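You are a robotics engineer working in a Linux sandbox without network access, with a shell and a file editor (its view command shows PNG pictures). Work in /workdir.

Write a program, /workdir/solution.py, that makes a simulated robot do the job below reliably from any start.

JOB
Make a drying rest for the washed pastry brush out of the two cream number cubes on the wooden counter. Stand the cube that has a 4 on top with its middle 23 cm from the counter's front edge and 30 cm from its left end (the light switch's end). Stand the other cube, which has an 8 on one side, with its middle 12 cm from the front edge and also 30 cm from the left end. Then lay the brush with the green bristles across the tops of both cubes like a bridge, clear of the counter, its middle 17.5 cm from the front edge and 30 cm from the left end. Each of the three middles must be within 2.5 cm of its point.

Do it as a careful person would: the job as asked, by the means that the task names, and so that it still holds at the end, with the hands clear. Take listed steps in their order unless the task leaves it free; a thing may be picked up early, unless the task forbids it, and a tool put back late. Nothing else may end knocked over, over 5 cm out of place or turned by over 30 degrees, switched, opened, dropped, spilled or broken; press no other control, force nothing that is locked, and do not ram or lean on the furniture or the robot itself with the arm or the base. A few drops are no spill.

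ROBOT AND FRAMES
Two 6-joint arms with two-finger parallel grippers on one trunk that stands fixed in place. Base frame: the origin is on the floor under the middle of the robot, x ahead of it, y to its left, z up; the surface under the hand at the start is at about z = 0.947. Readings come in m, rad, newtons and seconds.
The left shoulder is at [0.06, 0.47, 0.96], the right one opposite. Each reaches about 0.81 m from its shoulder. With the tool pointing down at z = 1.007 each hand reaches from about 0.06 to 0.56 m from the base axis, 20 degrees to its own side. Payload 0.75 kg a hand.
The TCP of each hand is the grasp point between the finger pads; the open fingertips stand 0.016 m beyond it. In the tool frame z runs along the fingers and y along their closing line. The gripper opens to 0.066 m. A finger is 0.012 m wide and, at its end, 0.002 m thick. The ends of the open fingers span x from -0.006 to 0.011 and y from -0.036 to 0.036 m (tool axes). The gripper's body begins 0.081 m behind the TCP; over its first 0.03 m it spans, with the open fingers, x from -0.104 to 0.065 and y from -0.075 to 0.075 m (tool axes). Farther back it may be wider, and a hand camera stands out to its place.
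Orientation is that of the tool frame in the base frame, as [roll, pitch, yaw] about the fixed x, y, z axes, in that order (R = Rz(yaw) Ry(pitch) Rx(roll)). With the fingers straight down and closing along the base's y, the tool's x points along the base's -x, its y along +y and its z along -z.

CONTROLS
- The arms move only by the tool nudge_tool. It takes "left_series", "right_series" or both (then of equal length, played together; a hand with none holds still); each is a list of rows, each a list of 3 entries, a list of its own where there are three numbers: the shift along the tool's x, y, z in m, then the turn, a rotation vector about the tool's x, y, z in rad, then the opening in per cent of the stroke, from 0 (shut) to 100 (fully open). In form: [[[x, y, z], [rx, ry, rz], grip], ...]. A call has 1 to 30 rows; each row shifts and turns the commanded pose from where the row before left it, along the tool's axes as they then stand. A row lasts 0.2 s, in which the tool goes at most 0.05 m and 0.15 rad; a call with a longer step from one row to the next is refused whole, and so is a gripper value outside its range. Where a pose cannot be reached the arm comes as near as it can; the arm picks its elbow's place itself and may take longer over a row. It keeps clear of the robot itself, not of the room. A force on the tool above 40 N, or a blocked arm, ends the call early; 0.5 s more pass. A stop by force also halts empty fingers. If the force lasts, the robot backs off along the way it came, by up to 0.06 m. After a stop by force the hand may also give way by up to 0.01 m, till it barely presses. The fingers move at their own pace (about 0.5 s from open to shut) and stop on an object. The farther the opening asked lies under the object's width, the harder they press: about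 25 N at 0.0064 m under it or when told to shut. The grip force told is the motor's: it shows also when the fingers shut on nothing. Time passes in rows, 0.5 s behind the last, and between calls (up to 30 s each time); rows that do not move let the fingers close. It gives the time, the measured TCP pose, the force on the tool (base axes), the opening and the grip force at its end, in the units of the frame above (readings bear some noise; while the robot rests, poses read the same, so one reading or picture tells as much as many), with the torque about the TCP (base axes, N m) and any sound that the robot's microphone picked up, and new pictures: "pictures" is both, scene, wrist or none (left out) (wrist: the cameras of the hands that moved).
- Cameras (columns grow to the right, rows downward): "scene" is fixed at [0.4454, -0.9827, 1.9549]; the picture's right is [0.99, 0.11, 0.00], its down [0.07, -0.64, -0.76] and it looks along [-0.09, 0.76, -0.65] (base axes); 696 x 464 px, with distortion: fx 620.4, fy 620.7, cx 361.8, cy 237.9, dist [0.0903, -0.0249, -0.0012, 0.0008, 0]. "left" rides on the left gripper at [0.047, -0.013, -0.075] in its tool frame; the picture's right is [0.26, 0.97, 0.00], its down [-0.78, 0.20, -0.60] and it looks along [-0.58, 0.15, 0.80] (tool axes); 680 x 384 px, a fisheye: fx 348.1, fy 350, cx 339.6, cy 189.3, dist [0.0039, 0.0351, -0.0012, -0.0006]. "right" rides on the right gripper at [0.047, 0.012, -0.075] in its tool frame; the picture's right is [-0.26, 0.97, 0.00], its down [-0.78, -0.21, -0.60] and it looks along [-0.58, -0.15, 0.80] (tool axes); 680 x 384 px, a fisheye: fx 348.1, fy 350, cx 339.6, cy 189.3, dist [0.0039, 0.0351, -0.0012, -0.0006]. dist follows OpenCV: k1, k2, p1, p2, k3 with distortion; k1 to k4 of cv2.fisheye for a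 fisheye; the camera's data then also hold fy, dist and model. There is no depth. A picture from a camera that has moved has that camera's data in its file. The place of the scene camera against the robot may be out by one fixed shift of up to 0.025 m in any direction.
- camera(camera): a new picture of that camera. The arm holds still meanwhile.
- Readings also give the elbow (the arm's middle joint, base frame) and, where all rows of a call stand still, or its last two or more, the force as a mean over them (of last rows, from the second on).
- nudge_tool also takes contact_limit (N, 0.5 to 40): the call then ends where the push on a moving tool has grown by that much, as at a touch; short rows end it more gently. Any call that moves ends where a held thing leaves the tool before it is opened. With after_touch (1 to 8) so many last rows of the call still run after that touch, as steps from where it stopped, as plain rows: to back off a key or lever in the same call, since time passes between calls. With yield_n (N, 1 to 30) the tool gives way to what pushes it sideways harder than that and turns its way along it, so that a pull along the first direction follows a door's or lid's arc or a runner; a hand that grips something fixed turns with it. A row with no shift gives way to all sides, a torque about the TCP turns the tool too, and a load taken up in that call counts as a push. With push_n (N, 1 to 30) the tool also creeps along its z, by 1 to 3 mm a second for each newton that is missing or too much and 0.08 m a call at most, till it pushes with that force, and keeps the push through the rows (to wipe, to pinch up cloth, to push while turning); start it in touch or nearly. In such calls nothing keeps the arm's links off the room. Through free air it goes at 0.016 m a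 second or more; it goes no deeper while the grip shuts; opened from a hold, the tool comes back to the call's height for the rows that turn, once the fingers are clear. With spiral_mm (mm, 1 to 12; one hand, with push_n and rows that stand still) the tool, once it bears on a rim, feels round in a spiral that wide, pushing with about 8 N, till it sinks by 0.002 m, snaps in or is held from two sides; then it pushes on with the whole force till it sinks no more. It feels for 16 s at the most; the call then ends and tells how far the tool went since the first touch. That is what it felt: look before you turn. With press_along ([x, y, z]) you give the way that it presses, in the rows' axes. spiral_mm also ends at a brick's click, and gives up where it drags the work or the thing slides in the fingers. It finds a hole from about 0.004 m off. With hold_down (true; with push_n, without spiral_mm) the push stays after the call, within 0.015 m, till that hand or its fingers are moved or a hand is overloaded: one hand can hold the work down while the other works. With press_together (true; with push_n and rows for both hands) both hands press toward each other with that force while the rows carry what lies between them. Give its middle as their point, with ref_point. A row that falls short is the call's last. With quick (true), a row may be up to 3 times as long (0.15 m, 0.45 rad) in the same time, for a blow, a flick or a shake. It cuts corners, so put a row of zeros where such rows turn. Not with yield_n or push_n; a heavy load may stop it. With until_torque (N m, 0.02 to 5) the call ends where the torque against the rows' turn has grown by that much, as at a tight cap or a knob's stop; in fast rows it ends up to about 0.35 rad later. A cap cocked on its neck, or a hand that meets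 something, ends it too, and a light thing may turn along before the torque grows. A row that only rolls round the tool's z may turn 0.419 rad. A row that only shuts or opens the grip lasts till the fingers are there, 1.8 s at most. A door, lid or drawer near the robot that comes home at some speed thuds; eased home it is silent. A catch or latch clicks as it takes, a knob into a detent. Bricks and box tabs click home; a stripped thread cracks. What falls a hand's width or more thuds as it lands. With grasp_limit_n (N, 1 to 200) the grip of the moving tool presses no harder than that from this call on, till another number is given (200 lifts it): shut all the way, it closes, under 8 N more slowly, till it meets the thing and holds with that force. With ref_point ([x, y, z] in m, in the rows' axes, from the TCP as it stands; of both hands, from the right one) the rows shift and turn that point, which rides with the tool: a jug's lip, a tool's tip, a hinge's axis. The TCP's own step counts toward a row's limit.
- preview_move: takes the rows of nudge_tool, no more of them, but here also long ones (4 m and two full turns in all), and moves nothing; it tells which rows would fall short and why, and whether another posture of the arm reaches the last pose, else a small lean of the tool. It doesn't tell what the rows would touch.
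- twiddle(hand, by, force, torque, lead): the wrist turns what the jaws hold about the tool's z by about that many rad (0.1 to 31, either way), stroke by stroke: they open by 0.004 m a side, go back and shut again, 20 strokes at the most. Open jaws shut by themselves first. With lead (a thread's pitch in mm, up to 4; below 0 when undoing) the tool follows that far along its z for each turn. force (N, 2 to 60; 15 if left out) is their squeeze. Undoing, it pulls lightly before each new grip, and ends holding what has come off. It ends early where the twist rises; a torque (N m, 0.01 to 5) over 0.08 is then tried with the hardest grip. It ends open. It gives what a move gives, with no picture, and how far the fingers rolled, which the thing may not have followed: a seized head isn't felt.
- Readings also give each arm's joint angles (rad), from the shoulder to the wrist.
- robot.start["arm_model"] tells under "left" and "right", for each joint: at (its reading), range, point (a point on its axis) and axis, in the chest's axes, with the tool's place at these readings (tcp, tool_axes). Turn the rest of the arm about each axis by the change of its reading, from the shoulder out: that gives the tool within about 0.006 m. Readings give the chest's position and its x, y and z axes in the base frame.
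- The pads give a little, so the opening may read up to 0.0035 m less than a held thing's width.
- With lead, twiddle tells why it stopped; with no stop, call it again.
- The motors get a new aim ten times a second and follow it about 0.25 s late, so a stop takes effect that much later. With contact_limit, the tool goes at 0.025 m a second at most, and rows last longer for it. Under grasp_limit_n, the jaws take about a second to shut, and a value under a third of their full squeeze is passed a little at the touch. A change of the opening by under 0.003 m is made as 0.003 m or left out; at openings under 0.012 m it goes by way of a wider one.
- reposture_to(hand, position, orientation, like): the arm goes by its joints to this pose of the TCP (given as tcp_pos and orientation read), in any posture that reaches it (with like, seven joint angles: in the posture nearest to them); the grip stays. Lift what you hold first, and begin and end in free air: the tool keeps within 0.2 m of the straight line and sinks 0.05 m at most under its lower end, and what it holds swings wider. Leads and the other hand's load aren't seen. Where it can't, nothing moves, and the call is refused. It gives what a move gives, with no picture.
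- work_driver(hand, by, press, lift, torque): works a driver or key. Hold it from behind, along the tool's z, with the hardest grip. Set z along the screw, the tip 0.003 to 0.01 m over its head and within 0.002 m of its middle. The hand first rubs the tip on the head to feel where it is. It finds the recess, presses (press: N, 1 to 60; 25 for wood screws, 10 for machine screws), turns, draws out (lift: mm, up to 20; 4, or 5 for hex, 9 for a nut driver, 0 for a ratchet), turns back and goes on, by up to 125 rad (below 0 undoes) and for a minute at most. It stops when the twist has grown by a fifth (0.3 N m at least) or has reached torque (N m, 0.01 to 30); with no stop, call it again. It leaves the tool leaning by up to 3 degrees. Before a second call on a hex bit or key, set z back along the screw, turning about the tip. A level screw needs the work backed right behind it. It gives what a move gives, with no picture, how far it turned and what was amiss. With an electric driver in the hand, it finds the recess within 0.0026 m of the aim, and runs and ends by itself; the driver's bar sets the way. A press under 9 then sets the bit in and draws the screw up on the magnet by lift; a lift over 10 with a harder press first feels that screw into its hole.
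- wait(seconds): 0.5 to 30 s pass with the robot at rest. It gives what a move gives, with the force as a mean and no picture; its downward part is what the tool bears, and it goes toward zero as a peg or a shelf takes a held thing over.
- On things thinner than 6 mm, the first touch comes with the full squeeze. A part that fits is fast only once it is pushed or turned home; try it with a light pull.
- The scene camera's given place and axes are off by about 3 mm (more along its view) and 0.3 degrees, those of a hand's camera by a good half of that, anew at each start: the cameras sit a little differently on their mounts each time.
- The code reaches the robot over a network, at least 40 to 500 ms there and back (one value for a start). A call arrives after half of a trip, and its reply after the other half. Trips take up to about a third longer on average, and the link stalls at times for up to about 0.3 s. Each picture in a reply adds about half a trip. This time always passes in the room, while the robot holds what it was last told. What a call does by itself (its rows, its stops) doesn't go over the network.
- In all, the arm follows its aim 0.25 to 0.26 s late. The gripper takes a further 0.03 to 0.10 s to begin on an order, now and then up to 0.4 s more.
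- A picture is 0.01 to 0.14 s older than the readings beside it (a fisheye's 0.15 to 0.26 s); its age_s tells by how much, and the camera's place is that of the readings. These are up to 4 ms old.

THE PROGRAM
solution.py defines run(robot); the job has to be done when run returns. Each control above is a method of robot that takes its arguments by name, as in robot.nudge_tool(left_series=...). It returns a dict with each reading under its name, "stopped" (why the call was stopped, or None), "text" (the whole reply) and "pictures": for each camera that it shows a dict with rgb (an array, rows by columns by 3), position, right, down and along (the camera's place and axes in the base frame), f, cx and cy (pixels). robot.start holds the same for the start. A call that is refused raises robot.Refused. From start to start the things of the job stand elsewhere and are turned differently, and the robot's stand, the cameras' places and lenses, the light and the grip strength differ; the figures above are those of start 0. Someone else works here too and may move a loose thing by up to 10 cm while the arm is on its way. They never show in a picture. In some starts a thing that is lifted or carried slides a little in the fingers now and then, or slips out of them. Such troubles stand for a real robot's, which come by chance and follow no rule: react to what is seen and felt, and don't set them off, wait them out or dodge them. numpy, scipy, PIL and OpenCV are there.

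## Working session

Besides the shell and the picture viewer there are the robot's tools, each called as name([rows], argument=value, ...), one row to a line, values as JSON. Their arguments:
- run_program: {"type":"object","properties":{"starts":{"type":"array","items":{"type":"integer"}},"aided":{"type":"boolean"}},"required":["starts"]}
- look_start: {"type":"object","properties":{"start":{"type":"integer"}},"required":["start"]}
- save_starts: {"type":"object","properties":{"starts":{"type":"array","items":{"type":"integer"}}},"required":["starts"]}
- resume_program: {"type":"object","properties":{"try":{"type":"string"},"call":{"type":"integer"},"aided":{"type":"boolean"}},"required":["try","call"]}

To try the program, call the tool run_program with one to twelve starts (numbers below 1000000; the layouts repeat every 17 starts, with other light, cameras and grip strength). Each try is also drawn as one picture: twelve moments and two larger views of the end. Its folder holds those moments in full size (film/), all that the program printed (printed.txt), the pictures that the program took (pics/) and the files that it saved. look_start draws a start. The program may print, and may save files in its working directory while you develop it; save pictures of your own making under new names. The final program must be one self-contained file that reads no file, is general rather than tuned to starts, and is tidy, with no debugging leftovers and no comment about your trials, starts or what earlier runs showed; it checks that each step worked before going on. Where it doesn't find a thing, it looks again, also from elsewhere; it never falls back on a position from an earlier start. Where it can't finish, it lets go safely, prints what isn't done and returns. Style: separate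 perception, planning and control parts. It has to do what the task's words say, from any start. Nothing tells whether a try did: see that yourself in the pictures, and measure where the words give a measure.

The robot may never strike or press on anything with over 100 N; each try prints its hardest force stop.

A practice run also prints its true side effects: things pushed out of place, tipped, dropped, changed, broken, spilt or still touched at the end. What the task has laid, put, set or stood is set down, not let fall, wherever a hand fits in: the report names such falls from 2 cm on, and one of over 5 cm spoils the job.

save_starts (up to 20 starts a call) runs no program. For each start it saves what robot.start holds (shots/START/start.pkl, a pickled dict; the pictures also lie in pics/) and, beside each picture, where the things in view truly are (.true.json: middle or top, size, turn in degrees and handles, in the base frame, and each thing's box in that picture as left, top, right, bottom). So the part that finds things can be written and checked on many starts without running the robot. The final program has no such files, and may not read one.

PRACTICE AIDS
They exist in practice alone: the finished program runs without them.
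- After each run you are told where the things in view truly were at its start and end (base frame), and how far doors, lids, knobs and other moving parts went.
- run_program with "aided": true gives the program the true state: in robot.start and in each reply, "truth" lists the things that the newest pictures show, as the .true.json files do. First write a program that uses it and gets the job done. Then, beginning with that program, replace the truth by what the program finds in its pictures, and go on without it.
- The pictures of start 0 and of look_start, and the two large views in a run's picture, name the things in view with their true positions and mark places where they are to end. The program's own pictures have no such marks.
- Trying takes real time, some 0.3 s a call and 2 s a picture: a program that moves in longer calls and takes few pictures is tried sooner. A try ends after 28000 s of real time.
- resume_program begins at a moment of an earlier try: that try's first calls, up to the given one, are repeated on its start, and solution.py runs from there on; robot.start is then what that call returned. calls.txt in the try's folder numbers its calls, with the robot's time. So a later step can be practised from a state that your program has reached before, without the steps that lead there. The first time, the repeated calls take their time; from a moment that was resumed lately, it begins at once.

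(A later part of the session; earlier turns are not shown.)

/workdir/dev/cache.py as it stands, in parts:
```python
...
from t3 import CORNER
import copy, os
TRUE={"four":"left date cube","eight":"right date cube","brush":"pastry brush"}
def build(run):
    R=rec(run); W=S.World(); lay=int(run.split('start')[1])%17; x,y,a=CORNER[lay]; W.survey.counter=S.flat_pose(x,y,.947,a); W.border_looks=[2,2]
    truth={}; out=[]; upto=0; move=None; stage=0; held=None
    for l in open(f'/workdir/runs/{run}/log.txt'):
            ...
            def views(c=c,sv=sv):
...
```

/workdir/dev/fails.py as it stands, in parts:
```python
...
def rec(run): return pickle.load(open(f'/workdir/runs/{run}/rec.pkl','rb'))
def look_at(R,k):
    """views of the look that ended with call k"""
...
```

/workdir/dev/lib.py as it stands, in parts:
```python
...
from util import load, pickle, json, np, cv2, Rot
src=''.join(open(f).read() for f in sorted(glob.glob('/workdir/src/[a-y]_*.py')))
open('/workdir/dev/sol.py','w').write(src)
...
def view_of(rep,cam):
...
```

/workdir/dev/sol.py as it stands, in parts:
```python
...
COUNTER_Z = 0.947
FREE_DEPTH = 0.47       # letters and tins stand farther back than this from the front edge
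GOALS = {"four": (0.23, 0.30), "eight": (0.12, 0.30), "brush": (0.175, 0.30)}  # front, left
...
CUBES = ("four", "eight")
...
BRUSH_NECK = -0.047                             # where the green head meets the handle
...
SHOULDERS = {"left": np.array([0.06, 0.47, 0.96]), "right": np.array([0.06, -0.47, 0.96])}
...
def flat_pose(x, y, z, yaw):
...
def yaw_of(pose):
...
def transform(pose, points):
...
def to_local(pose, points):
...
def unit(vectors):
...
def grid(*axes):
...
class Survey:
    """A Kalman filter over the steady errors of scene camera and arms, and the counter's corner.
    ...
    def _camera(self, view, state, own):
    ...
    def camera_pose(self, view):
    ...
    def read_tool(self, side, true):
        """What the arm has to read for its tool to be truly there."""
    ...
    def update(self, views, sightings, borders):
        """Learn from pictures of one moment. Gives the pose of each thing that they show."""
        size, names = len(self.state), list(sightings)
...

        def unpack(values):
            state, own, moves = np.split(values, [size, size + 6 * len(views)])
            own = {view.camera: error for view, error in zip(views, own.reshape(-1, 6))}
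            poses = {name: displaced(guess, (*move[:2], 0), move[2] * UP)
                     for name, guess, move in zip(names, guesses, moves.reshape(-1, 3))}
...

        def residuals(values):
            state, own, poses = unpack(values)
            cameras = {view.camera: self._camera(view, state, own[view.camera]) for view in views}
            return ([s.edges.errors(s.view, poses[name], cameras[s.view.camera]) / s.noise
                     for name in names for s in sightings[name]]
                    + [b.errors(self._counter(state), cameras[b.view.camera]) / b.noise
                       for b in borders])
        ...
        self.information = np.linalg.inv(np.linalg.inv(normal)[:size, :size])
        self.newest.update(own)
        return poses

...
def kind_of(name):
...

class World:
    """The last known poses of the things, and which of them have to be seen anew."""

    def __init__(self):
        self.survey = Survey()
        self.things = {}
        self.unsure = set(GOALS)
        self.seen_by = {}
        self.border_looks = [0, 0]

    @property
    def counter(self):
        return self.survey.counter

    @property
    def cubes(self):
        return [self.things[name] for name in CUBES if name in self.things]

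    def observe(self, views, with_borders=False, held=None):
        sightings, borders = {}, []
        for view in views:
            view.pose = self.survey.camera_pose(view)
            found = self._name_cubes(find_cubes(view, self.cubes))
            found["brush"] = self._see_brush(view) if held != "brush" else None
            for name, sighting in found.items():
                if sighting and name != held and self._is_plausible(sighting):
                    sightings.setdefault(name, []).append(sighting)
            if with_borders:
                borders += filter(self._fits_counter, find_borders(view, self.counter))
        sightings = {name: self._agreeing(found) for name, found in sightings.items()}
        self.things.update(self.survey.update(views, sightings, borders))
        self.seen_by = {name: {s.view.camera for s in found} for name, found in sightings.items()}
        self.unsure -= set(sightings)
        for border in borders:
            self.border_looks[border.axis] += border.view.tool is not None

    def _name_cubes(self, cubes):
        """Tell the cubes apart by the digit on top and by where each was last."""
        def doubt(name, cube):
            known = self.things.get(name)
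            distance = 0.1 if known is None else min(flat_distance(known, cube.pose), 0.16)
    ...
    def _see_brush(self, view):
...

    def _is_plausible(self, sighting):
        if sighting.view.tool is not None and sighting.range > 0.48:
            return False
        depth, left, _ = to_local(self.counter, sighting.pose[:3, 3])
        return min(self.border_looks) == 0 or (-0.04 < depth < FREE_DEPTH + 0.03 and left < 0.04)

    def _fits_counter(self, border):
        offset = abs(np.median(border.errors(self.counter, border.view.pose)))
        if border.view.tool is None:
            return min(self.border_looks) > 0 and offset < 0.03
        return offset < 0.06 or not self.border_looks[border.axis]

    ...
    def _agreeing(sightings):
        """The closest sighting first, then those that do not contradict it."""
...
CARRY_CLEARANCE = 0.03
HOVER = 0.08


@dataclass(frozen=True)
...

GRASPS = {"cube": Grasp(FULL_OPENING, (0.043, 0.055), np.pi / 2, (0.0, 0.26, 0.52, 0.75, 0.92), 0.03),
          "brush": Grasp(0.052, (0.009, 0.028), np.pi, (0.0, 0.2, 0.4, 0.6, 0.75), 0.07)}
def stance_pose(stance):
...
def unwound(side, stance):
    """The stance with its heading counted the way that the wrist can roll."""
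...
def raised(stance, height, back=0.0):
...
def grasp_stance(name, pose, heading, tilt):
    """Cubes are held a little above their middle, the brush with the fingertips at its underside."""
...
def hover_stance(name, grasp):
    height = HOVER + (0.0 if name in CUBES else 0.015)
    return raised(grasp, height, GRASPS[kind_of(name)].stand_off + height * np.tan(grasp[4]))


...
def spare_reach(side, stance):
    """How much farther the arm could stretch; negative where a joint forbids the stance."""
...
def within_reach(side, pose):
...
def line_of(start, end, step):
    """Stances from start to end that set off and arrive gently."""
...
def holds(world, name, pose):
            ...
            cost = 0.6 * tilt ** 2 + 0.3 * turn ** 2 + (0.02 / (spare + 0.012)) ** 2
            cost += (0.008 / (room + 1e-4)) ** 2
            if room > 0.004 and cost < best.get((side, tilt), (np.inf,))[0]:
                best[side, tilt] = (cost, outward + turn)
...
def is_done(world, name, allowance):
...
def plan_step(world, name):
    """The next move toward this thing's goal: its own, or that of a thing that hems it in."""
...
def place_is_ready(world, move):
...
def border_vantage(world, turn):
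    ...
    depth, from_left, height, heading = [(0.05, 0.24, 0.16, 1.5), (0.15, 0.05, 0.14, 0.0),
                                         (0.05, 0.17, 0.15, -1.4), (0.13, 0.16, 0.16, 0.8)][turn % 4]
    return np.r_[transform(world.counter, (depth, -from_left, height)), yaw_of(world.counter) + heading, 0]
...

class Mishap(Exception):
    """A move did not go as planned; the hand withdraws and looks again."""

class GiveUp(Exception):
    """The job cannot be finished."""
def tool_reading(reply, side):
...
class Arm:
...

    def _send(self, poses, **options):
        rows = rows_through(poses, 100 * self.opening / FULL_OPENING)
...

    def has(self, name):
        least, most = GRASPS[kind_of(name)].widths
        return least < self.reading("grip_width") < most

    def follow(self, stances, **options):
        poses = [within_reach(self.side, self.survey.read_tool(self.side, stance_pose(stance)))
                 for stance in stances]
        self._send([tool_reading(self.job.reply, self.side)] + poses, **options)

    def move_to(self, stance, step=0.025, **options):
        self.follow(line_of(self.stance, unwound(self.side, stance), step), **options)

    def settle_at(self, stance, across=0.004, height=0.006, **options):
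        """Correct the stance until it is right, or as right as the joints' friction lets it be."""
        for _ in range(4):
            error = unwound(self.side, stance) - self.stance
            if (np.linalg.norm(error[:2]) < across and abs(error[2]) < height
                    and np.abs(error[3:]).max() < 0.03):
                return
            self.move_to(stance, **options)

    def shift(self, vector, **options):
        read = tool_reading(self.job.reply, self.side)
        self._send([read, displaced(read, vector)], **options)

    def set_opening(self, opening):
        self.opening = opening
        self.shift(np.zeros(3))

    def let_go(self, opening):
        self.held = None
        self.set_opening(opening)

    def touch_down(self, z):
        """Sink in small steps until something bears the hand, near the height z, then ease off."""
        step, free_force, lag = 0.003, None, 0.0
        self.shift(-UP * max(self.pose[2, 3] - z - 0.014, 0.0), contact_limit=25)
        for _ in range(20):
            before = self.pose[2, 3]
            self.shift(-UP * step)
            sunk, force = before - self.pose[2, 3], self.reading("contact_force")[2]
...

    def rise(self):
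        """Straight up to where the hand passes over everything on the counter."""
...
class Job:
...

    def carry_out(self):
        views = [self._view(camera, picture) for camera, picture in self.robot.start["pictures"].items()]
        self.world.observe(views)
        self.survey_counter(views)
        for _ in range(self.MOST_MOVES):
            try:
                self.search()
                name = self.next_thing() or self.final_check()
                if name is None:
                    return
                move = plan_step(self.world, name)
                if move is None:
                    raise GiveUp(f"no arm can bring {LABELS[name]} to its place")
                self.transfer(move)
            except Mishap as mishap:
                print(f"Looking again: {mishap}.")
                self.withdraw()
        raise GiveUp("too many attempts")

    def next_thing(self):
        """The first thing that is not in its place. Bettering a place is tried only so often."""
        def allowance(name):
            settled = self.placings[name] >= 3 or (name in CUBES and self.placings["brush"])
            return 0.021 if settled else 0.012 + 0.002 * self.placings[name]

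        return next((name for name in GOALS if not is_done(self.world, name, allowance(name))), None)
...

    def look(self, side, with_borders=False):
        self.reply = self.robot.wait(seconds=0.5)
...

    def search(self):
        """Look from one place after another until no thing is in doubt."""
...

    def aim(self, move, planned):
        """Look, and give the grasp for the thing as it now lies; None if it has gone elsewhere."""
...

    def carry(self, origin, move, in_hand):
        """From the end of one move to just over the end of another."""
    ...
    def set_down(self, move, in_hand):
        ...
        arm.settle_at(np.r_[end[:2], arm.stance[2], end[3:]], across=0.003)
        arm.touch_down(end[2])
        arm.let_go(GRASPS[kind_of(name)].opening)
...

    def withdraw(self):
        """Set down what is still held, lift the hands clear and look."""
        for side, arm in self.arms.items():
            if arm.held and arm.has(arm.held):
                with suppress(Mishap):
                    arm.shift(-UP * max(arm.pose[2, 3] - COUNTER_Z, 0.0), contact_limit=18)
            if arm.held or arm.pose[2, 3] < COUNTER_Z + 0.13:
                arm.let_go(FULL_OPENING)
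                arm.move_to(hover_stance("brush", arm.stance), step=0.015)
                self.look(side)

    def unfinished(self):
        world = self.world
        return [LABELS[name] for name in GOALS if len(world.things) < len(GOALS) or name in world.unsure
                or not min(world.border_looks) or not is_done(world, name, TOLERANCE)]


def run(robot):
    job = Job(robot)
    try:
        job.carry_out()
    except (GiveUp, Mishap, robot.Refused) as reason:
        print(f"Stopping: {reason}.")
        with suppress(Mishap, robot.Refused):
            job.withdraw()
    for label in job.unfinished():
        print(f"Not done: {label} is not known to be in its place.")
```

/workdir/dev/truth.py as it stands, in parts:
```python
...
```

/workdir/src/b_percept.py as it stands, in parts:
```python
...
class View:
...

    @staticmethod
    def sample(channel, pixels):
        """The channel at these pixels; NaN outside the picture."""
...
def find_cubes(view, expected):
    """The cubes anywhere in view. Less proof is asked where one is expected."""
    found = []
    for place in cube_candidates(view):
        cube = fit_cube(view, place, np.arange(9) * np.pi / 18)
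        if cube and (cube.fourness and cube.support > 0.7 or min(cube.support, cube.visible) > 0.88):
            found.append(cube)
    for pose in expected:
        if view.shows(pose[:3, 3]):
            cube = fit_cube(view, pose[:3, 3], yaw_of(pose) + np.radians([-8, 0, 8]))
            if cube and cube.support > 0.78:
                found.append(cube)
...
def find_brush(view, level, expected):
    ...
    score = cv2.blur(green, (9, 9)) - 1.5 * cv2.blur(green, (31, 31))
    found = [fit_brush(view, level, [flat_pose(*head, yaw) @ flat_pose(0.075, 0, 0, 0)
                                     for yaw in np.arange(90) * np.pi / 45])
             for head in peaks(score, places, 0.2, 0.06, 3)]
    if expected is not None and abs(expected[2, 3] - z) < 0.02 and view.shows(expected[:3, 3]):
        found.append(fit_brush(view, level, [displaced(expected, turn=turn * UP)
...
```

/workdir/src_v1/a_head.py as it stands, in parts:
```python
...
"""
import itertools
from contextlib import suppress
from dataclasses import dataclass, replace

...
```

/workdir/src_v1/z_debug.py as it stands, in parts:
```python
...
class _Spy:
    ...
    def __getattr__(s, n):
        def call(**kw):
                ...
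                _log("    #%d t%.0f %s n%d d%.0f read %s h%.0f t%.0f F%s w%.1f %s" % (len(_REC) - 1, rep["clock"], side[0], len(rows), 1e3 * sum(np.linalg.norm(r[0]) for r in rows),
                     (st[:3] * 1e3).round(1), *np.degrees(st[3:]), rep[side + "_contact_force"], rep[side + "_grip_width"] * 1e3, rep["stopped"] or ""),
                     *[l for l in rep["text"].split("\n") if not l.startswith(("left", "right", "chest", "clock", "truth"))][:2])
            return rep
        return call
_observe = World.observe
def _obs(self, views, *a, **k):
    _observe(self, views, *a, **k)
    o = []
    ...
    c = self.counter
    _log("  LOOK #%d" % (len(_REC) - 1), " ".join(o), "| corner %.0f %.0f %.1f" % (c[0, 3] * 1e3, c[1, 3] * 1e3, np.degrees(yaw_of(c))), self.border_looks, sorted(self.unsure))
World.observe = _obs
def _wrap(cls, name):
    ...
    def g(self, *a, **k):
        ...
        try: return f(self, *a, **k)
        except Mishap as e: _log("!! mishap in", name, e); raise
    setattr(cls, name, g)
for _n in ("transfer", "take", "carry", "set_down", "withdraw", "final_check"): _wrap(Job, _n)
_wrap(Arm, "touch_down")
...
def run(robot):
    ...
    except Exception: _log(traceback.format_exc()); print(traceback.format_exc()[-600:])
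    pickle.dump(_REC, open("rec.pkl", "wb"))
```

View /workdir/dev/o.png

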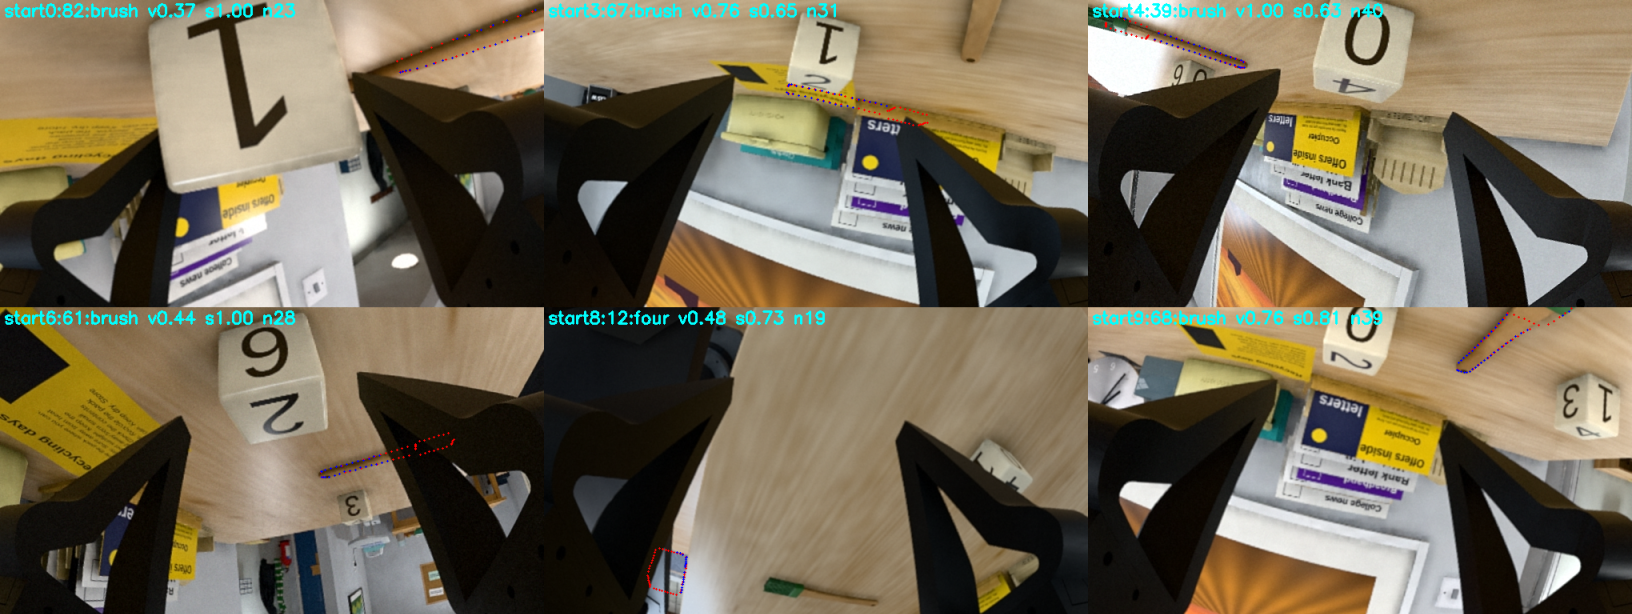

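```bash
cd /workdir && cat > dev/ed.py <<'E'
def sub(path, old, new, count=1):
    s=open(path).read(); assert s.count(old)>=1, (path, old[:60]); open(path,'w').write(s.replace(old,new,count))
def between(path, a, b, new):
    s=open(path).read(); i=s.index(a); j=s.index(b,i) if b else len(s); open(path,'w').write(s[:i]+new+s[j:])
B,C,D,E,F,G=['/workdir/src/'+n+'.py' for n in 'b_percept c_counter d_survey e_world f_plan g_control'.split()]
E
cat > src/c_counter.py <<'E'
# ======================================================================================
# Perception: the counter. Its frame stands at the front left corner, x toward the wall.
# ======================================================================================

FRONT_EDGE, LEFT_END = 0, 1     # each is also the axis of the counter's frame that crosses it
MAP_CELL = 0.005
MAP = grid(np.arange(-0.3, 0.8, MAP_CELL), np.arange(-1.15, 1.15, MAP_CELL), [COUNTER_Z])[:, :, 0]


def counter_evidence(view, anchors):
    """Per pixel: 1 on wood like that at the anchors, less than 0 elsewhere, NaN on the fingers."""
    tints = view.at(np.where(view.is_wood, view.tint, np.float32(np.nan)), anchors)
    if np.isfinite(tints).sum() < 10:
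        return np.full_like(view.tint, np.nan)
    evidence = np.clip((view.tint - np.nanmedian(tints) + 0.014) / 0.007, -1, 1)
    evidence[~view.is_wood] = -0.6
    evidence[view.is_dark] = -0.2   # an arm may hide the counter
    evidence[view.fingers] = np.nan
    return evidence


def counter_anchors(things, counter):
    """Points that are likely on the counter: round the things, and within its outline so far."""
    ring = 0.06 * np.array([(np.cos(a), np.sin(a), 0) for a in np.arange(24) * np.pi / 12])
    anchors = [ring + (*pose[:2, 3], COUNTER_Z) for pose in things]
    if counter is not None:
        inner = grid(np.arange(0.04, 0.3, 0.02), np.arange(-0.6, -0.04, 0.02), [0])
        anchors.append(transform(counter, inner).reshape(-1, 3))
    return np.vstack(anchors)


def counter_votes(views, anchors):
    """The evidence of all views on a map of what the arms reach; a steep view counts more."""
    votes = np.zeros(MAP.shape[:2])
    for view in views:
        steepness = unit(MAP - view.eye)[..., 2] ** 2
        votes += np.nan_to_num(view.at(counter_evidence(view, anchors), MAP)) * steepness
    in_reach = np.min([np.linalg.norm(MAP - at, axis=-1) for at in SHOULDERS.values()], axis=0) < 0.65
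    return np.float32(votes * in_reach)


def guess_counter(views, anchors):
    """The corner whose quadrant takes in most of what looks like counter round the anchors."""
    centre = anchors.mean(axis=0)
    votes = counter_votes(views, anchors) * (np.linalg.norm(MAP - centre, axis=-1) < 0.6)
    best_score, best_pose = -np.inf, None
    for yaw in np.radians(np.arange(-66, 67, 2)):
        frame = flat_pose(0, 0, COUNTER_Z, yaw)
        lefts = to_local(frame, centre)[1] + np.arange(-0.6, 0.6, MAP_CELL)
        cells = transform(frame, grid(np.arange(1.0, 0.1, -MAP_CELL), lefts, [0])[:, :, 0])
        total = np.nan_to_num(View.sample(votes, (cells - MAP[0, 0])[..., 1::-1] / MAP_CELL))
        total = total.cumsum(axis=0).cumsum(axis=1)
        if total.max() > best_score:
            best_score = total.max()
            best_pose = flat_pose(*cells.reshape(-1, 3)[total.argmax()], yaw)
    return best_pose


@dataclass
class Border:
    """A stretch of the front edge or the left end: lines of sight in the camera's frame."""
    axis: int
    view: View
    rays: np.ndarray

    @property
    def noise(self):
        distance = np.median(np.linalg.norm(self.rays, axis=1))
        return (0.0015 + 1.5 * distance / self.view.lens["f"]) * np.sqrt(len(self.rays) / 3)

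    def errors(self, counter, camera_pose):
        eye, rays = camera_pose[:3, 3], self.rays @ camera_pose[:3, :3].T
        return to_local(counter, eye + rays * (COUNTER_Z - eye[2]) / rays[:, 2:])[:, self.axis]


def trace_border(view, evidence, corner, axis):
    """The longest straight run of places where the counter's wood ends near this edge."""
    inward, along = (corner[:3, 0], -corner[:3, 1])[::1 if axis == FRONT_EDGE else -1]
    stations = np.arange(0.015, 0.6 if axis == FRONT_EDGE else 0.42, 0.008)
    offsets = np.arange(0.05, -0.05, -0.001)
    points = corner[:3, 3] + grid(stations, offsets) @ np.array([along, inward])
    profile = view.at(evidence, points)
    cuts = np.nan_to_num(profile - 0.3).cumsum(axis=1).argmax(axis=1).clip(9, len(offsets) - 11)
    rows = np.arange(len(cuts))
    inside = profile[rows[:, None], cuts[:, None] - np.arange(2, 10)].mean(axis=1)
    outside = profile[rows[:, None], cuts[:, None] + np.arange(3, 11)].mean(axis=1)
    pairs = np.array([points[rows, cuts - 6], points[rows, cuts + 7]])
    tint, light = view.at(view.tint, pairs), np.log(view.at(view.light, pairs) + 4)
    sharp = (tint[0] - tint[1] > 0.01) | (np.abs(light[0] - light[1]) > 0.15)
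    good = sharp & (inside > 0.7) & (outside < (-0.1 if axis == FRONT_EDGE else -0.35))
    lines = offsets[cuts] - np.linspace(-0.2, 0.2, 41)[:, None] * stations
    agree = (np.abs(lines[:, :, None] - lines[:, None, :]) < 0.003) & good
    straight = agree.reshape(-1, len(stations))[agree.sum(axis=2).argmax()]
    if straight.sum() < (8 if view.tool is not None else 16):
        return None
    return Border(axis, view, to_local(view.pose, points[rows, cuts][straight]))


def find_borders(views, anchors, counter):
    """The counter's edges where seen from above its top, so that no side face misleads.

    The scene camera would only repeat itself, so just its longest stretch of each edge is kept.
    """
    borders = []
    for view in views:
        evidence = counter_evidence(view, anchors)
        over_top = to_local(counter, view.eye)[:2] * (1, -1) > -0.02
        borders += [trace_border(view, evidence, counter, axis) for axis in np.flatnonzero(over_top)]
    borders = sorted(filter(None, borders), key=lambda border: len(border.rays))
    by_scene = {border.axis: border for border in borders if border.view.tool is None}
    return [border for border in borders if border.view.tool is not None] + list(by_scene.values())


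E
python - <<'E'
import sys; sys.path.insert(0,'dev')
from ed import *
sub(B,'''        if cube and (cube.fourness and cube.support > 0.7 or min(cube.support, cube.visible) > 0.88):
''','''        if cube and min(cube.support, cube.visible) > (0.7 if cube.fourness else 0.88):
''')
sub(B,'''            if cube and cube.support > 0.78:''','''            if cube and cube.support > 0.75:''')
sub(B,'''    found = [fit_brush(view, level, [flat_pose(*head, yaw) @ flat_pose(0.075, 0, 0, 0)
                                     for yaw in np.arange(90) * np.pi / 45])
             for head in peaks(score, places, 0.2, 0.06, 3)]
''','''    found = []
    for head in peaks(score, places, 0.2, 0.06, 3):
        brush = fit_brush(view, level, [flat_pose(*head, yaw) @ flat_pose(0.075, 0, 0, 0)
                                        for yaw in np.arange(90) * np.pi / 45])
        if brush and brush.support > 0.7 and (brush.edges.points[:, 0] <= BRUSH_NECK).sum() >= 8:
            found.append(brush)
''')
sub(D,'''        """Learn from pictures of one moment. Gives the pose of each thing that they show."""''','''        """Learn from the things and edges that these pictures show. Gives the things' poses."""''')
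sub(D,'''            own = {view.camera: error for view, error in zip(views, own.reshape(-1, 6))}
''','''            own = dict(zip(views, own.reshape(-1, 6)))
''')
sub(D,'''{view.camera: self._camera(view, state, own[view.camera]) for view in views}''','''{view: self._camera(view, state, own[view]) for view in views}''')
sub(D,'cameras[s.view.camera]','cameras[s.view]')
sub(D,'cameras[b.view.camera]','cameras[b.view]')
sub(D,'''        self.newest.update(own)
''','''        self.newest.update({view.camera: error for view, error in own.items()})
''')
between(E,'class World:','    def _name_cubes','''class World:
    """The last known poses of the things, and which of them have to be seen anew."""

    def __init__(self):
        self.survey = Survey()
        self.things = {}
        self.unsure = set(GOALS)
        self.seen_by = {}
        self.counter_is_measured = False

    @property
    def counter(self):
        return self.survey.counter

    @property
    def cubes(self):
        return [self.things[name] for name in CUBES if name in self.things]

    def observe(self, views, held=None):
        sightings = {}
        for view in views:
            view.pose = self.survey.camera_pose(view)
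            found = self._name_cubes(find_cubes(view, self.cubes))
            found["brush"] = self._see_brush(view) if held != "brush" else None
            for name, sighting in found.items():
                if sighting and name != held and self._is_plausible(sighting):
                    sightings.setdefault(name, []).append(sighting)
        sightings = {name: self._agreeing(found) for name, found in sightings.items()}
        self.things.update(self.survey.update(views, sightings, []))
        self.seen_by = {name: {s.view.camera for s in found} for name, found in sightings.items()}
        self.unsure -= set(sightings)

    def outline_counter(self, views, is_first):
        """Place the counter roughly by all these views. Gives the stretches of edge they show."""
        for view in views:
            view.pose = self.survey.camera_pose(view)
        anchors = counter_anchors(self.things.values(), None if is_first else self.counter)
        self.survey.counter = guess_counter(views, anchors)
        return find_borders(views, anchors, self.counter)

    def measure_counter(self, borders):
        self.survey.update(list(dict.fromkeys(border.view for border in borders)), {}, borders)
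        self.counter_is_measured = True

''')
between(E,'    def _is_plausible','    @staticmethod\n    def _agreeing','''    def _is_plausible(self, sighting):
        """Far and grazing views from a hand mislead, and nothing stands off the counter."""
        place, view = sighting.pose[:3, 3], sighting.view
        steepness = (view.eye[2] - place[2]) / sighting.range
        if view.tool is not None and (sighting.range > 0.48
                                      or steepness < (0.35 if sighting.kind == "brush" else 0.1)):
            return False
        depth, left, _ = to_local(self.counter, place)
        return not self.counter_is_measured or (-0.01 < depth < FREE_DEPTH + 0.03 and left < 0.01)

''')
sub(F,'''HOVER = 0.08
''','''HOVER = 0.08
EASY_TILT = 0.6         # beyond this the hand's camera looks over the thing rather than at it
''')
sub(F,'(0.0, 0.26, 0.52, 0.75, 0.92)','(0.0, 0.25, 0.45, 0.6, 0.75, 0.92)')
sub(F,'''    return raised(grasp, height, GRASPS[kind_of(name)].stand_off + height * np.tan(grasp[4]))
''','''    steep = max(grasp[4] - EASY_TILT, 0.0)
    back = GRASPS[kind_of(name)].stand_off + height * np.tan(grasp[4]) + 0.06 * steep
    return raised(grasp, height, back) - (0, 0, 0, 0, steep)
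''')
sub(F,'''            cost += (0.008 / (room + 1e-4)) ** 2
''','''            cost += (0.008 / (room + 1e-4)) ** 2 + 3 * max(tilt - EASY_TILT, 0)
''')
sub(F,'''(0.05, 0.17, 0.15, -1.4)''','''(0.025, 0.17, 0.15, -1.55)''')
E
cat > dev/t8.py <<'E'
from fails import *
from t3 import CORNER
import os
for run in sys.argv[1:]:
    R=rec(run); W=S.World(); ks=[]
    for l in open(f'/workdir/runs/{run}/log.txt'):
        if l.startswith('TRANSFER'): break
        m=re.match(r'  LOOK #(\d+)',l)
        if m and int(m.group(1)): ks.append(int(m.group(1)))
    vs=[view_of(R[0][2],c) for c in R[0][2]['pictures']]; W.observe(vs)
    T=CORNER[int(run.split('start')[1])%17]
    def err(): c=W.counter; return '(%.0f %.0f %.1f)'%(1e3*(c[0,3]-T[0]),1e3*(c[1,3]-T[1]),np.degrees(S.yaw_of(c)-T[2]))
    b=W.outline_counter(vs,True); o=run+' '+err()
    for k in ks[:3]:
        new=look_at(R,k); W.observe(new); vs+=new; b=W.outline_counter(vs,False); o+=' '+err()
    o+=' '+' '.join('%s%d:%d'%(x.view.camera[0],x.axis,len(x.rays)) for x in b)
    W.measure_counter(b); print(o,'=>',err(),[round(float(np.abs(x.errors(W.counter,W.survey.camera_pose(x.view))).mean()*1e3)) for x in b],flush=True)
E
time (python dev/t8.py 008_start{0,1,2,3,4,5} & sleep 2; python dev/t8.py 008_start{6,7,8,9,10,11} 007_start16; wait) 2>&1 | tail -20
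```

```text
008_start0 (5 -5 0.0) (5 -4 0.0) (5 -3 0.0) (5 -2 0.0) l1:13 l0:15 l1:17 l1:33 l0:34 s1:49 s0:50 => (3 2 -0.1) [1, 1, 1, 1, 2, 3, 1]
008_start6 (5 12 0.0) (5 7 0.0) (5 8 0.0) (5 4 0.0) l1:14 l0:32 l1:32 => (2 6 0.5) [1, 1, 1]
008_start1 (-0 10 0.0) (-0 10 0.0) (-5 -0 0.0) (-0 6 0.0) l1:17 l1:18 l1:29 l0:37 s1:32 => (9 4 -0.7) [2, 2, 1, 1, 1]
008_start7 (5 -1 0.0) (5 6 0.0) (5 3 0.0) (5 -1 0.0) l1:21 l1:21 l0:37 l1:37 s1:36 s0:68 => (3 4 -0.3) [1, 2, 1, 1, 2, 1]
008_start2 (5 -0 0.0) (-0 4 0.0) (5 -2 0.0) (-0 -3 0.0) l1:18 l0:33 l1:40 s1:48 s0:73 => (-2 0 0.3) [3, 1, 1, 1, 1]
008_start8 (-5 -9 0.0) (-0 -6 0.0) (-0 -5 0.0) (-0 -3 0.0) l1:16 l1:17 l0:22 l0:34 l1:40 s1:44 => (-1 -2 -0.7) [1, 1, 1, 1, 1, 1]
008_start3 (-5 -8 0.0) (-0 1 0.0) (-0 -2 0.0) (-0 -5 0.0) l0:10 l1:17 l1:23 l0:31 l1:39 s1:38 => (3 3 -1.0) [1, 3, 5, 1, 1, 1]
008_start9 (-0 -6 0.0) (-0 -3 0.0) (-0 -1 0.0) (5 -5 0.0) l1:18 l1:26 l0:33 l1:40 s1:35 s0:73 => (-1 1 0.0) [4, 4, 1, 1, 1, 1]
008_start4 (-0 1 0.0) (5 1 0.0) (-0 1 0.0) (-5 1 0.0) l1:13 l1:20 l0:31 s0:70 => (-1 7 -0.5) [2, 1, 1, 1]
008_start10 (-0 2 0.0) (-0 4 0.0) (-0 5 0.0) (-0 1 0.0) l1:15 l1:16 l0:31 l1:37 s0:74 => (-2 3 -0.0) [2, 2, 1, 1, 1]
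008_start5 (-5 -16 0.0) (-5 -16 0.0) (-5 -17 0.0) (-0 -5 0.0) l1:17 l0:34 l1:34 l1:49 s1:47 s0:72 => (-1 -2 -0.3) [1, 1, 3, 1, 1, 1]
008_start11 (-0 7 0.0) (-0 3 0.0) (-0 5 0.0) (5 1 0.0) l0:11 l1:12 l1:16 l0:29 l1:40 s1:43 s0:68 => (-0 3 0.2) [1, 1, 2, 1, 1, 2, 1]
007_start16 (-0 3 0.0) (-0 0 0.0) (-0 3 0.0) (-0 6 0.0) l1:17 l1:20 l0:32 l1:39 s1:29 s0:72 => (-1 5 -0.0) [1, 1, 1, 1, 4, 1]
real	0m33.135s
user	0m57.443s
sys	0m1.358s
```

```bash
cd /workdir && python - <<'E'
import sys; sys.path.insert(0,'dev')
from ed import *
sub('src/a_head.py','import itertools\n','import itertools\nfrom collections import Counter\n')
sub(E,'''        self.counter_is_measured = False
''','''        self.counter_is_measured = False
        self.failed_holds = Counter()
''')
sub(F,'''            cost += (0.008 / (room + 1e-4)) ** 2 + 3 * max(tilt - EASY_TILT, 0)
''','''            cost += (0.008 / (room + 1e-4)) ** 2 + 3 * max(tilt - EASY_TILT, 0)
            cost += 0.4 * world.failed_holds[name, side, tilt]
''')
sub(G,'''class GiveUp(Exception):''','''class Stopped(Mishap):
    """The robot ended a move early."""


class GiveUp(Exception):''')
between(G,'    def _send(','    def rise(','''    def has(self, name):
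        least, most = GRASPS[kind_of(name)].widths
        return least < self.reading("grip_width") < most

    def _send(self, poses):
        start = tool_reading(self.job.reply, self.side)
        rows = rows_through([start] + poses, 100 * self.opening / FULL_OPENING)
        for first in range(0, len(rows), 30):
            series = {f"{self.side}_series": rows[first:first + 30]}
            self.job.reply = self.job.robot.nudge_tool(**series)
            if self.held and not self.has(self.held):
                raise Mishap(f"{LABELS[self.held]} left the fingers")
            if self.job.reply["stopped"]:
                raise Stopped(f"the {self.side} arm was stopped")

    def follow(self, stances):
        """The joints' friction alone can stop a move, so a stopped move is taken up once more."""
        poses = [within_reach(self.side, self.survey.read_tool(self.side, stance_pose(stance)))
                 for stance in stances]
        try:
            self._send(poses)
        except Stopped:
            apart = np.linalg.norm((stances - self.stance) * (1, 1, 1, 0.1, 0.1), axis=1)
            self._send(poses[apart.argmin():])

    def move_to(self, stance, step=0.025):
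        self.follow(line_of(self.stance, unwound(self.side, stance), step))

    def settle_at(self, stance, across=0.004):
        """Correct the stance until it is right, or as right as the joints' friction lets it be."""
        for _ in range(4):
            error = np.abs(unwound(self.side, stance) - self.stance)
            if np.hypot(*error[:2]) < across and error[2] < 0.006 and error[3:].max() < 0.03:
                return
            self.move_to(stance, step=SLOW_STEP)

    def shift(self, vector):
        self._send([displaced(tool_reading(self.job.reply, self.side), vector)])

    def set_opening(self, opening):
        self.opening = opening
        self.shift(np.zeros(3))

    def let_go(self, opening):
        self.held = None
        self.set_opening(opening)

    def touch_down(self, highest, lowest):
        """Sink in small steps until something bears the hand between these heights; ease off."""
        step, free_force, lag = 0.003, None, 0.0
        if self.pose[2, 3] > highest + step:
            self.move_to(raised(self.stance, highest - self.pose[2, 3]), step=SLOW_STEP)
        for _ in range(int((highest - lowest) / step) + 10):
            before = self.pose[2, 3]
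            try:
                self.shift(-UP * step)
            except Stopped:
                return
            sunk, force = before - self.pose[2, 3], self.reading("contact_force")[2]
            if sunk > 0.7 * step:
                free_force, lag = force, 0.0
            else:
                lag += step - sunk
            if lag > step and (force > 24 or free_force is not None and force - free_force > 4):
                self.shift(UP * min(lag, 2 * step))
                return
            if self.pose[2, 3] < lowest:
                break
        raise Mishap("nothing was felt where the hand should have touched")

''')
sub(G,'''class Mishap(Exception):''','''SLOW_STEP = 0.005       # per row, where the hand might meet something
LEEWAY = 0.015          # how far from the expected height a touch may come


class Mishap(Exception):''')
between(G,'    def carry_out(','    def next_thing','''    def carry_out(self):
        pictures = self.robot.start["pictures"]
        first_views = [self._view(camera, picture) for camera, picture in pictures.items()]
        self.world.observe(first_views)
        for _ in range(self.MOST_MOVES):
            move = None
            try:
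                if not self.world.counter_is_measured:
                    self.survey_counter(first_views)
                self.search()
                name = self.next_thing() or self.final_check()
                if name is None:
                    return
                move = plan_step(self.world, name)
                if move is None:
                    raise GiveUp(f"no arm can bring {LABELS[name]} to its place")
                self.transfer(move)
            except Mishap as mishap:
                print(f"Looking again: {mishap}.")
                if move:
                    self.world.failed_holds[move.name, move.side, move.tilt] += 1
                self.withdraw()
        raise GiveUp("too many attempts")

''')
between(G,'    def look(','    def search(','''    def look(self, side):
        self.reply = self.robot.wait(seconds=0.5)
        views = [self._view(camera, self.robot.camera(camera=camera)["pictures"][camera])
                 for camera in ("scene", side)]
        self.world.observe(views, held=self.arms[side].held)
        return views

    def survey_counter(self, views):
        """Look at the counter's corner from several sides until each edge has shown twice."""
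        world = self.world
        if not world.things:
            self.search()
            views = views + self.look("left")
        self.park(but="left")
        for turn in range(9):
            borders = world.outline_counter(views, is_first=turn == 0)
            fewest = min(sum(b.axis == axis for b in borders) for axis in (FRONT_EDGE, LEFT_END))
            if turn >= 3 and fewest >= (2 if turn < 5 else 1):
                world.measure_counter(borders)
                return
            vantage = border_vantage(world, turn)
            if spare_reach("left", vantage) >= 0:
                self.arms["left"].travel_to(vantage)
                views = views + self.look("left")
        raise GiveUp("the counter's front left corner was not found")

''')
between(G,'    def aim(','    def carry(','''    def aim(self, move, planned, cameras):
        """Look, and give the grasp for the thing as it now lies; None if things have been moved.

        If cameras are named, one of them has to show the thing.
        """
        self.look(move.side)
        pose = self.world.things[move.name]
        turn = wrap(yaw_of(pose) - planned[3], GRASPS[kind_of(move.name)].symmetry)
        grasp = grasp_stance(move.name, pose, planned[3] + turn, move.tilt)
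        if np.linalg.norm(grasp[:3] - planned[:3]) > 0.03 or abs(turn) > 0.3:
            return None
        if cameras and not cameras & self.world.seen_by.get(move.name, set()):
            self.world.unsure.add(move.name)
            raise Mishap(f"{LABELS[move.name]} is not seen where it was")
        return grasp if place_is_ready(self.world, move) else None

    def reach_for(self, move):
        """Bring the open fingers round the thing, aiming anew at each stage."""
        name, arm = move.name, self.arms[move.side]
        grasp = grasp_stance(name, self.world.things[name], move.heading, move.tilt)
        arm.opening = GRASPS[kind_of(name)].opening
        arm.travel_to(hover_stance(name, grasp))
        grasp = self.aim(move, grasp, {"scene", move.side})
        if grasp is None:
            return None
        entry = grasp + (hover_stance(name, grasp) - grasp) * (0.6 if name in CUBES else 0.42)
        arm.move_to(entry, step=0.015)
        arm.settle_at(entry)
        aimed = self.aim(move, grasp, {move.side})
        if aimed is None:
            return None
        arm.settle_at(entry + aimed - grasp, across=0.003)
        if name in CUBES:
            arm.move_to(aimed, step=SLOW_STEP)
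            if arm.stance[2] < aimed[2] + LEEWAY:
                arm.settle_at(aimed, across=0.006)
        else:
            arm.move_to(raised(aimed, LEEWAY), step=SLOW_STEP)
            arm.touch_down(aimed[2] + LEEWAY, aimed[2] - LEEWAY)
        return self.aim(move, aimed, set())

    def take(self, move, grasp):
        """Shut the fingers. Gives the thing's pose in the tool frame."""
        name, arm = move.name, self.arms[move.side]
        in_hand = np.linalg.inv(stance_pose(grasp)) @ self.world.things[name]
        in_hand[:3, 3] = to_local(arm.pose, self.world.things[name][:3, 3]) * (1, 0, 1)
        self.world.unsure.add(name)
        if np.linalg.norm(arm.stance[:3] - grasp[:3]) > 0.018:
            raise Mishap(f"the fingers did not get round {LABELS[name]}")
        arm.set_opening(0.0)
        if not arm.has(name):
            raise Mishap(f"the fingers missed {LABELS[name]}")
        arm.held = name
        return in_hand

''')
sub(G,'arm.touch_down(end[2])','arm.touch_down(end[2] + LEEWAY, end[2] - LEEWAY)')
between(G,'    def withdraw(',None,'''    def withdraw(self):
        """Set down what is still held, lift the hands clear and look."""
        for side, arm in self.arms.items():
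            if arm.held and arm.has(arm.held):
                with suppress(Mishap):
                    arm.touch_down(arm.pose[2, 3], COUNTER_Z)
            if arm.held or arm.pose[2, 3] < COUNTER_Z + 0.13:
                with suppress(Mishap):
                    arm.let_go(FULL_OPENING)
                with suppress(Mishap):
                    arm.move_to(hover_stance("brush", arm.stance), step=0.015)
                self.look(side)

    def unfinished(self):
        world = self.world
        is_known = world.counter_is_measured and len(world.things) == len(GOALS)
        return [LABELS[name] for name in GOALS
                if not is_known or name in world.unsure or not is_done(world, name, TOLERANCE)]


def run(robot):
    job = Job(robot)
    try:
        job.carry_out()
    except Exception as reason:     # whatever ended the work, the hands have to let go safely
        print(f"Stopping: {reason}.")
        with suppress(Mishap, robot.Refused):
            job.withdraw()
    for label in job.unfinished():
        print(f"Not done: {label} is not known to be in its place.")


''')
Z='src/z_debug.py'
sub(Z,'self.border_looks, sorted(self.unsure)','sorted(self.unsure)')
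sub(Z,'''        except Mishap as e: _log("!! mishap in", name, e); raise
''','''        except (Mishap, GiveUp) as e: _log("!! mishap in", name, e); raise
        except Exception: _log("!! CRASH", traceback.format_exc()); raise
''')
sub(Z,'("transfer", "take",','("carry_out", "transfer", "take",')
sub(Z,'''rep["stopped"] or ""),
                     *[l for l in rep["text"].split("\\n") if not l.startswith(("left", "right", "chest", "clock", "truth"))][:2])''','''(rep["stopped"] or "")[:90]),
                     *[l[:120] for l in rep["text"].split("\\n") if not l.startswith(("left", "right", "chest", "clock", "truth", "stopped"))][:2])''')
sub(Z,'''def _obs(self, views, *a, **k):
''','''import copy
_SNAP = []
def _obs(self, views, *a, **k):
    _SNAP.append(dict(k=len(_REC) - 1, survey=copy.deepcopy(self.survey.__dict__), things=dict(self.things), held=k.get("held"), measured=self.counter_is_measured))
''')
sub(Z,'''    pickle.dump(_REC, open("rec.pkl", "wb"))''','''    pickle.dump(_REC, open("rec.pkl", "wb")); pickle.dump(_SNAP, open("snap.pkl", "wb"))''')
E
dev/build.sh; sed -i 's/from t3 import CORNER/from corner import CORNER/' dev/t5.py dev/t6.py dev/t8.py dev/cache.py; grep -n "CORNER *=" -A3 dev/t3.py | head; sed -n '/^CORNER/,/^def\|^if/p' dev/t3.py | head -5; df -h /workdir | tail -1; du -sh runs
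```

```text
CORNER.update({1:(.25,.63,0),11:(.25,.53,0),15:(.25,.53,0)})
def cerr(C,lay):
/dev/vda        252G  3.0G   79G   4% /
1.5G	runs
```

```bash
cd /workdir && cat > dev/corner.py <<'E'
import numpy as np
CORNER={0:(.25,.43,0),1:(.25,.63,0),4:(.30,.48,0),8:(.25,.63,0),12:(.014,.764,np.pi/4)}
CORNER.update({i:(.25,.53,0) for i in (2,3,9,10,11,13,15)}); CORNER.update({i:(.25,.58,0) for i in (5,7,16)}); CORNER.update({i:(.30,.53,0) for i in (6,14)})
E
python dev/t5.py
```

```text
0  | f l t26 h-39>-0 c0.5 | e r t43 h51>60 c2.8 | b r t34 h-0>0 c4.3 ->(0.14,0.42) | b l t34 h0>0 c1.3 0.4s [0.09, 0.11, 0.14, 0.08]
1  | f l t0 h-13>0 c0.1 | e l t34 h-88>0 c0.9 | b l t0 h0>-0 c0.5 0.1s [0.16, 0.11, 0.19, 0.12]
2  | f l t14 h10>0 c0.3 | e r t34 h10>45 c3.6 ->(0.11,0.58) | e l t34 h-45>0 c0.7 | b l t23 h-0>-0 c1.0 0.7s [0.13, 0.12, 0.18, 0.11]
3  | f l t14 h-4>0 c0.3 | e r t34 h59>45 c3.3 ->(0.11,0.58) | e l t34 h-45>0 c0.7 | b l t23 h-0>-0 c0.8 0.8s [0.13, 0.12, 0.18, 0.11]
4  | b l t34 h-0>0 c3.0 ->(0.14,0.18) | f l t34 h-54>0 c0.9 | e l t53 h-25>0 c3.6 | b l t11 h0>0 c0.6 1.0s [0.08, 0.08, 0.13, 0.06]
5  | f l t14 h19>-0 c0.3 | e l t34 h-84>0 c1.3 | b l t11 h0>0 c0.5 0.1s [0.15, 0.12, 0.19, 0.12]
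6  | f l t26 h-21>-0 c0.4 | e r t26 h77>45 c3.5 ->(0.11,0.58) | e l t34 h-45>0 c0.9 | b l t23 h-0>0 c0.8 0.7s [0.11, 0.08, 0.15, 0.07]
7  | f l t14 h-45>-0 c0.4 | e r t26 h53>45 c2.8 ->(0.11,0.58) | e l t26 h-45>0 c0.5 | b l t11 h-0>0 c0.5 0.8s [0.15, 0.12, 0.19, 0.12]
8  | f l t14 h-0>0 c0.2 | e r t26 h14>45 c3.0 ->(0.11,0.62) | e l t26 h-45>0 c0.4 | b l t23 h-0>-0 c0.7 0.7s [0.16, 0.11, 0.19, 0.12]
9  | f l t14 h-58>0 c0.5 | e l t43 h-6>0 c3.4 | b l t11 h0>-0 c0.7 0.8s [0.13, 0.12, 0.18, 0.11]
10  | f l t14 h-7>0 c0.3 | e l t43 h-21>0 c2.8 | b l t11 h-0>-0 c0.7 0.1s [0.13, 0.12, 0.18, 0.11]
11  | f l t14 h-3>0 c0.3 | e r t26 h8>45 c3.0 ->(0.11,0.54) | e l t26 h-45>0 c0.5 | b l t11 h-0>-0 c0.8 0.8s [0.13, 0.12, 0.18, 0.11]
12  | f l t0 h50>45 c0.1 | e l t14 h-21>45 c0.4 | b l t0 h45>45 c0.4 0.1s [0.18, 0.09, 0.19, 0.12]
13  | f l t14 h7>0 c0.3 | e l t34 h-32>0 c0.9 | b l t11 h-0>-0 c0.8 0.1s [0.13, 0.12, 0.18, 0.11]
14  | b l t11 h-0>30 c2.8 ->(0.14,0.10) | f l t14 h-26>-0 c0.4 | e l t43 h-48>0 c2.1 | b l t11 h30>0 c0.5 0.2s [0.11, 0.08, 0.15, 0.07]
15  | f l t14 h-36>0 c0.3 | e r t26 h66>45 c2.9 ->(0.11,0.54) | e l t26 h-45>0 c0.5 | b l t11 h-0>-0 c0.7 0.8s [0.13, 0.12, 0.18, 0.11]
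16  | f l t0 h9>-0 c0.2 | e l t26 h-70>0 c0.6 | b l t0 h-0>0 c0.6 0.1s [0.15, 0.12, 0.19, 0.12]
[0.09, 0.09, 0.09, 0.09, 0.09, 0.09, 0.09] 0.1340698743257876
```

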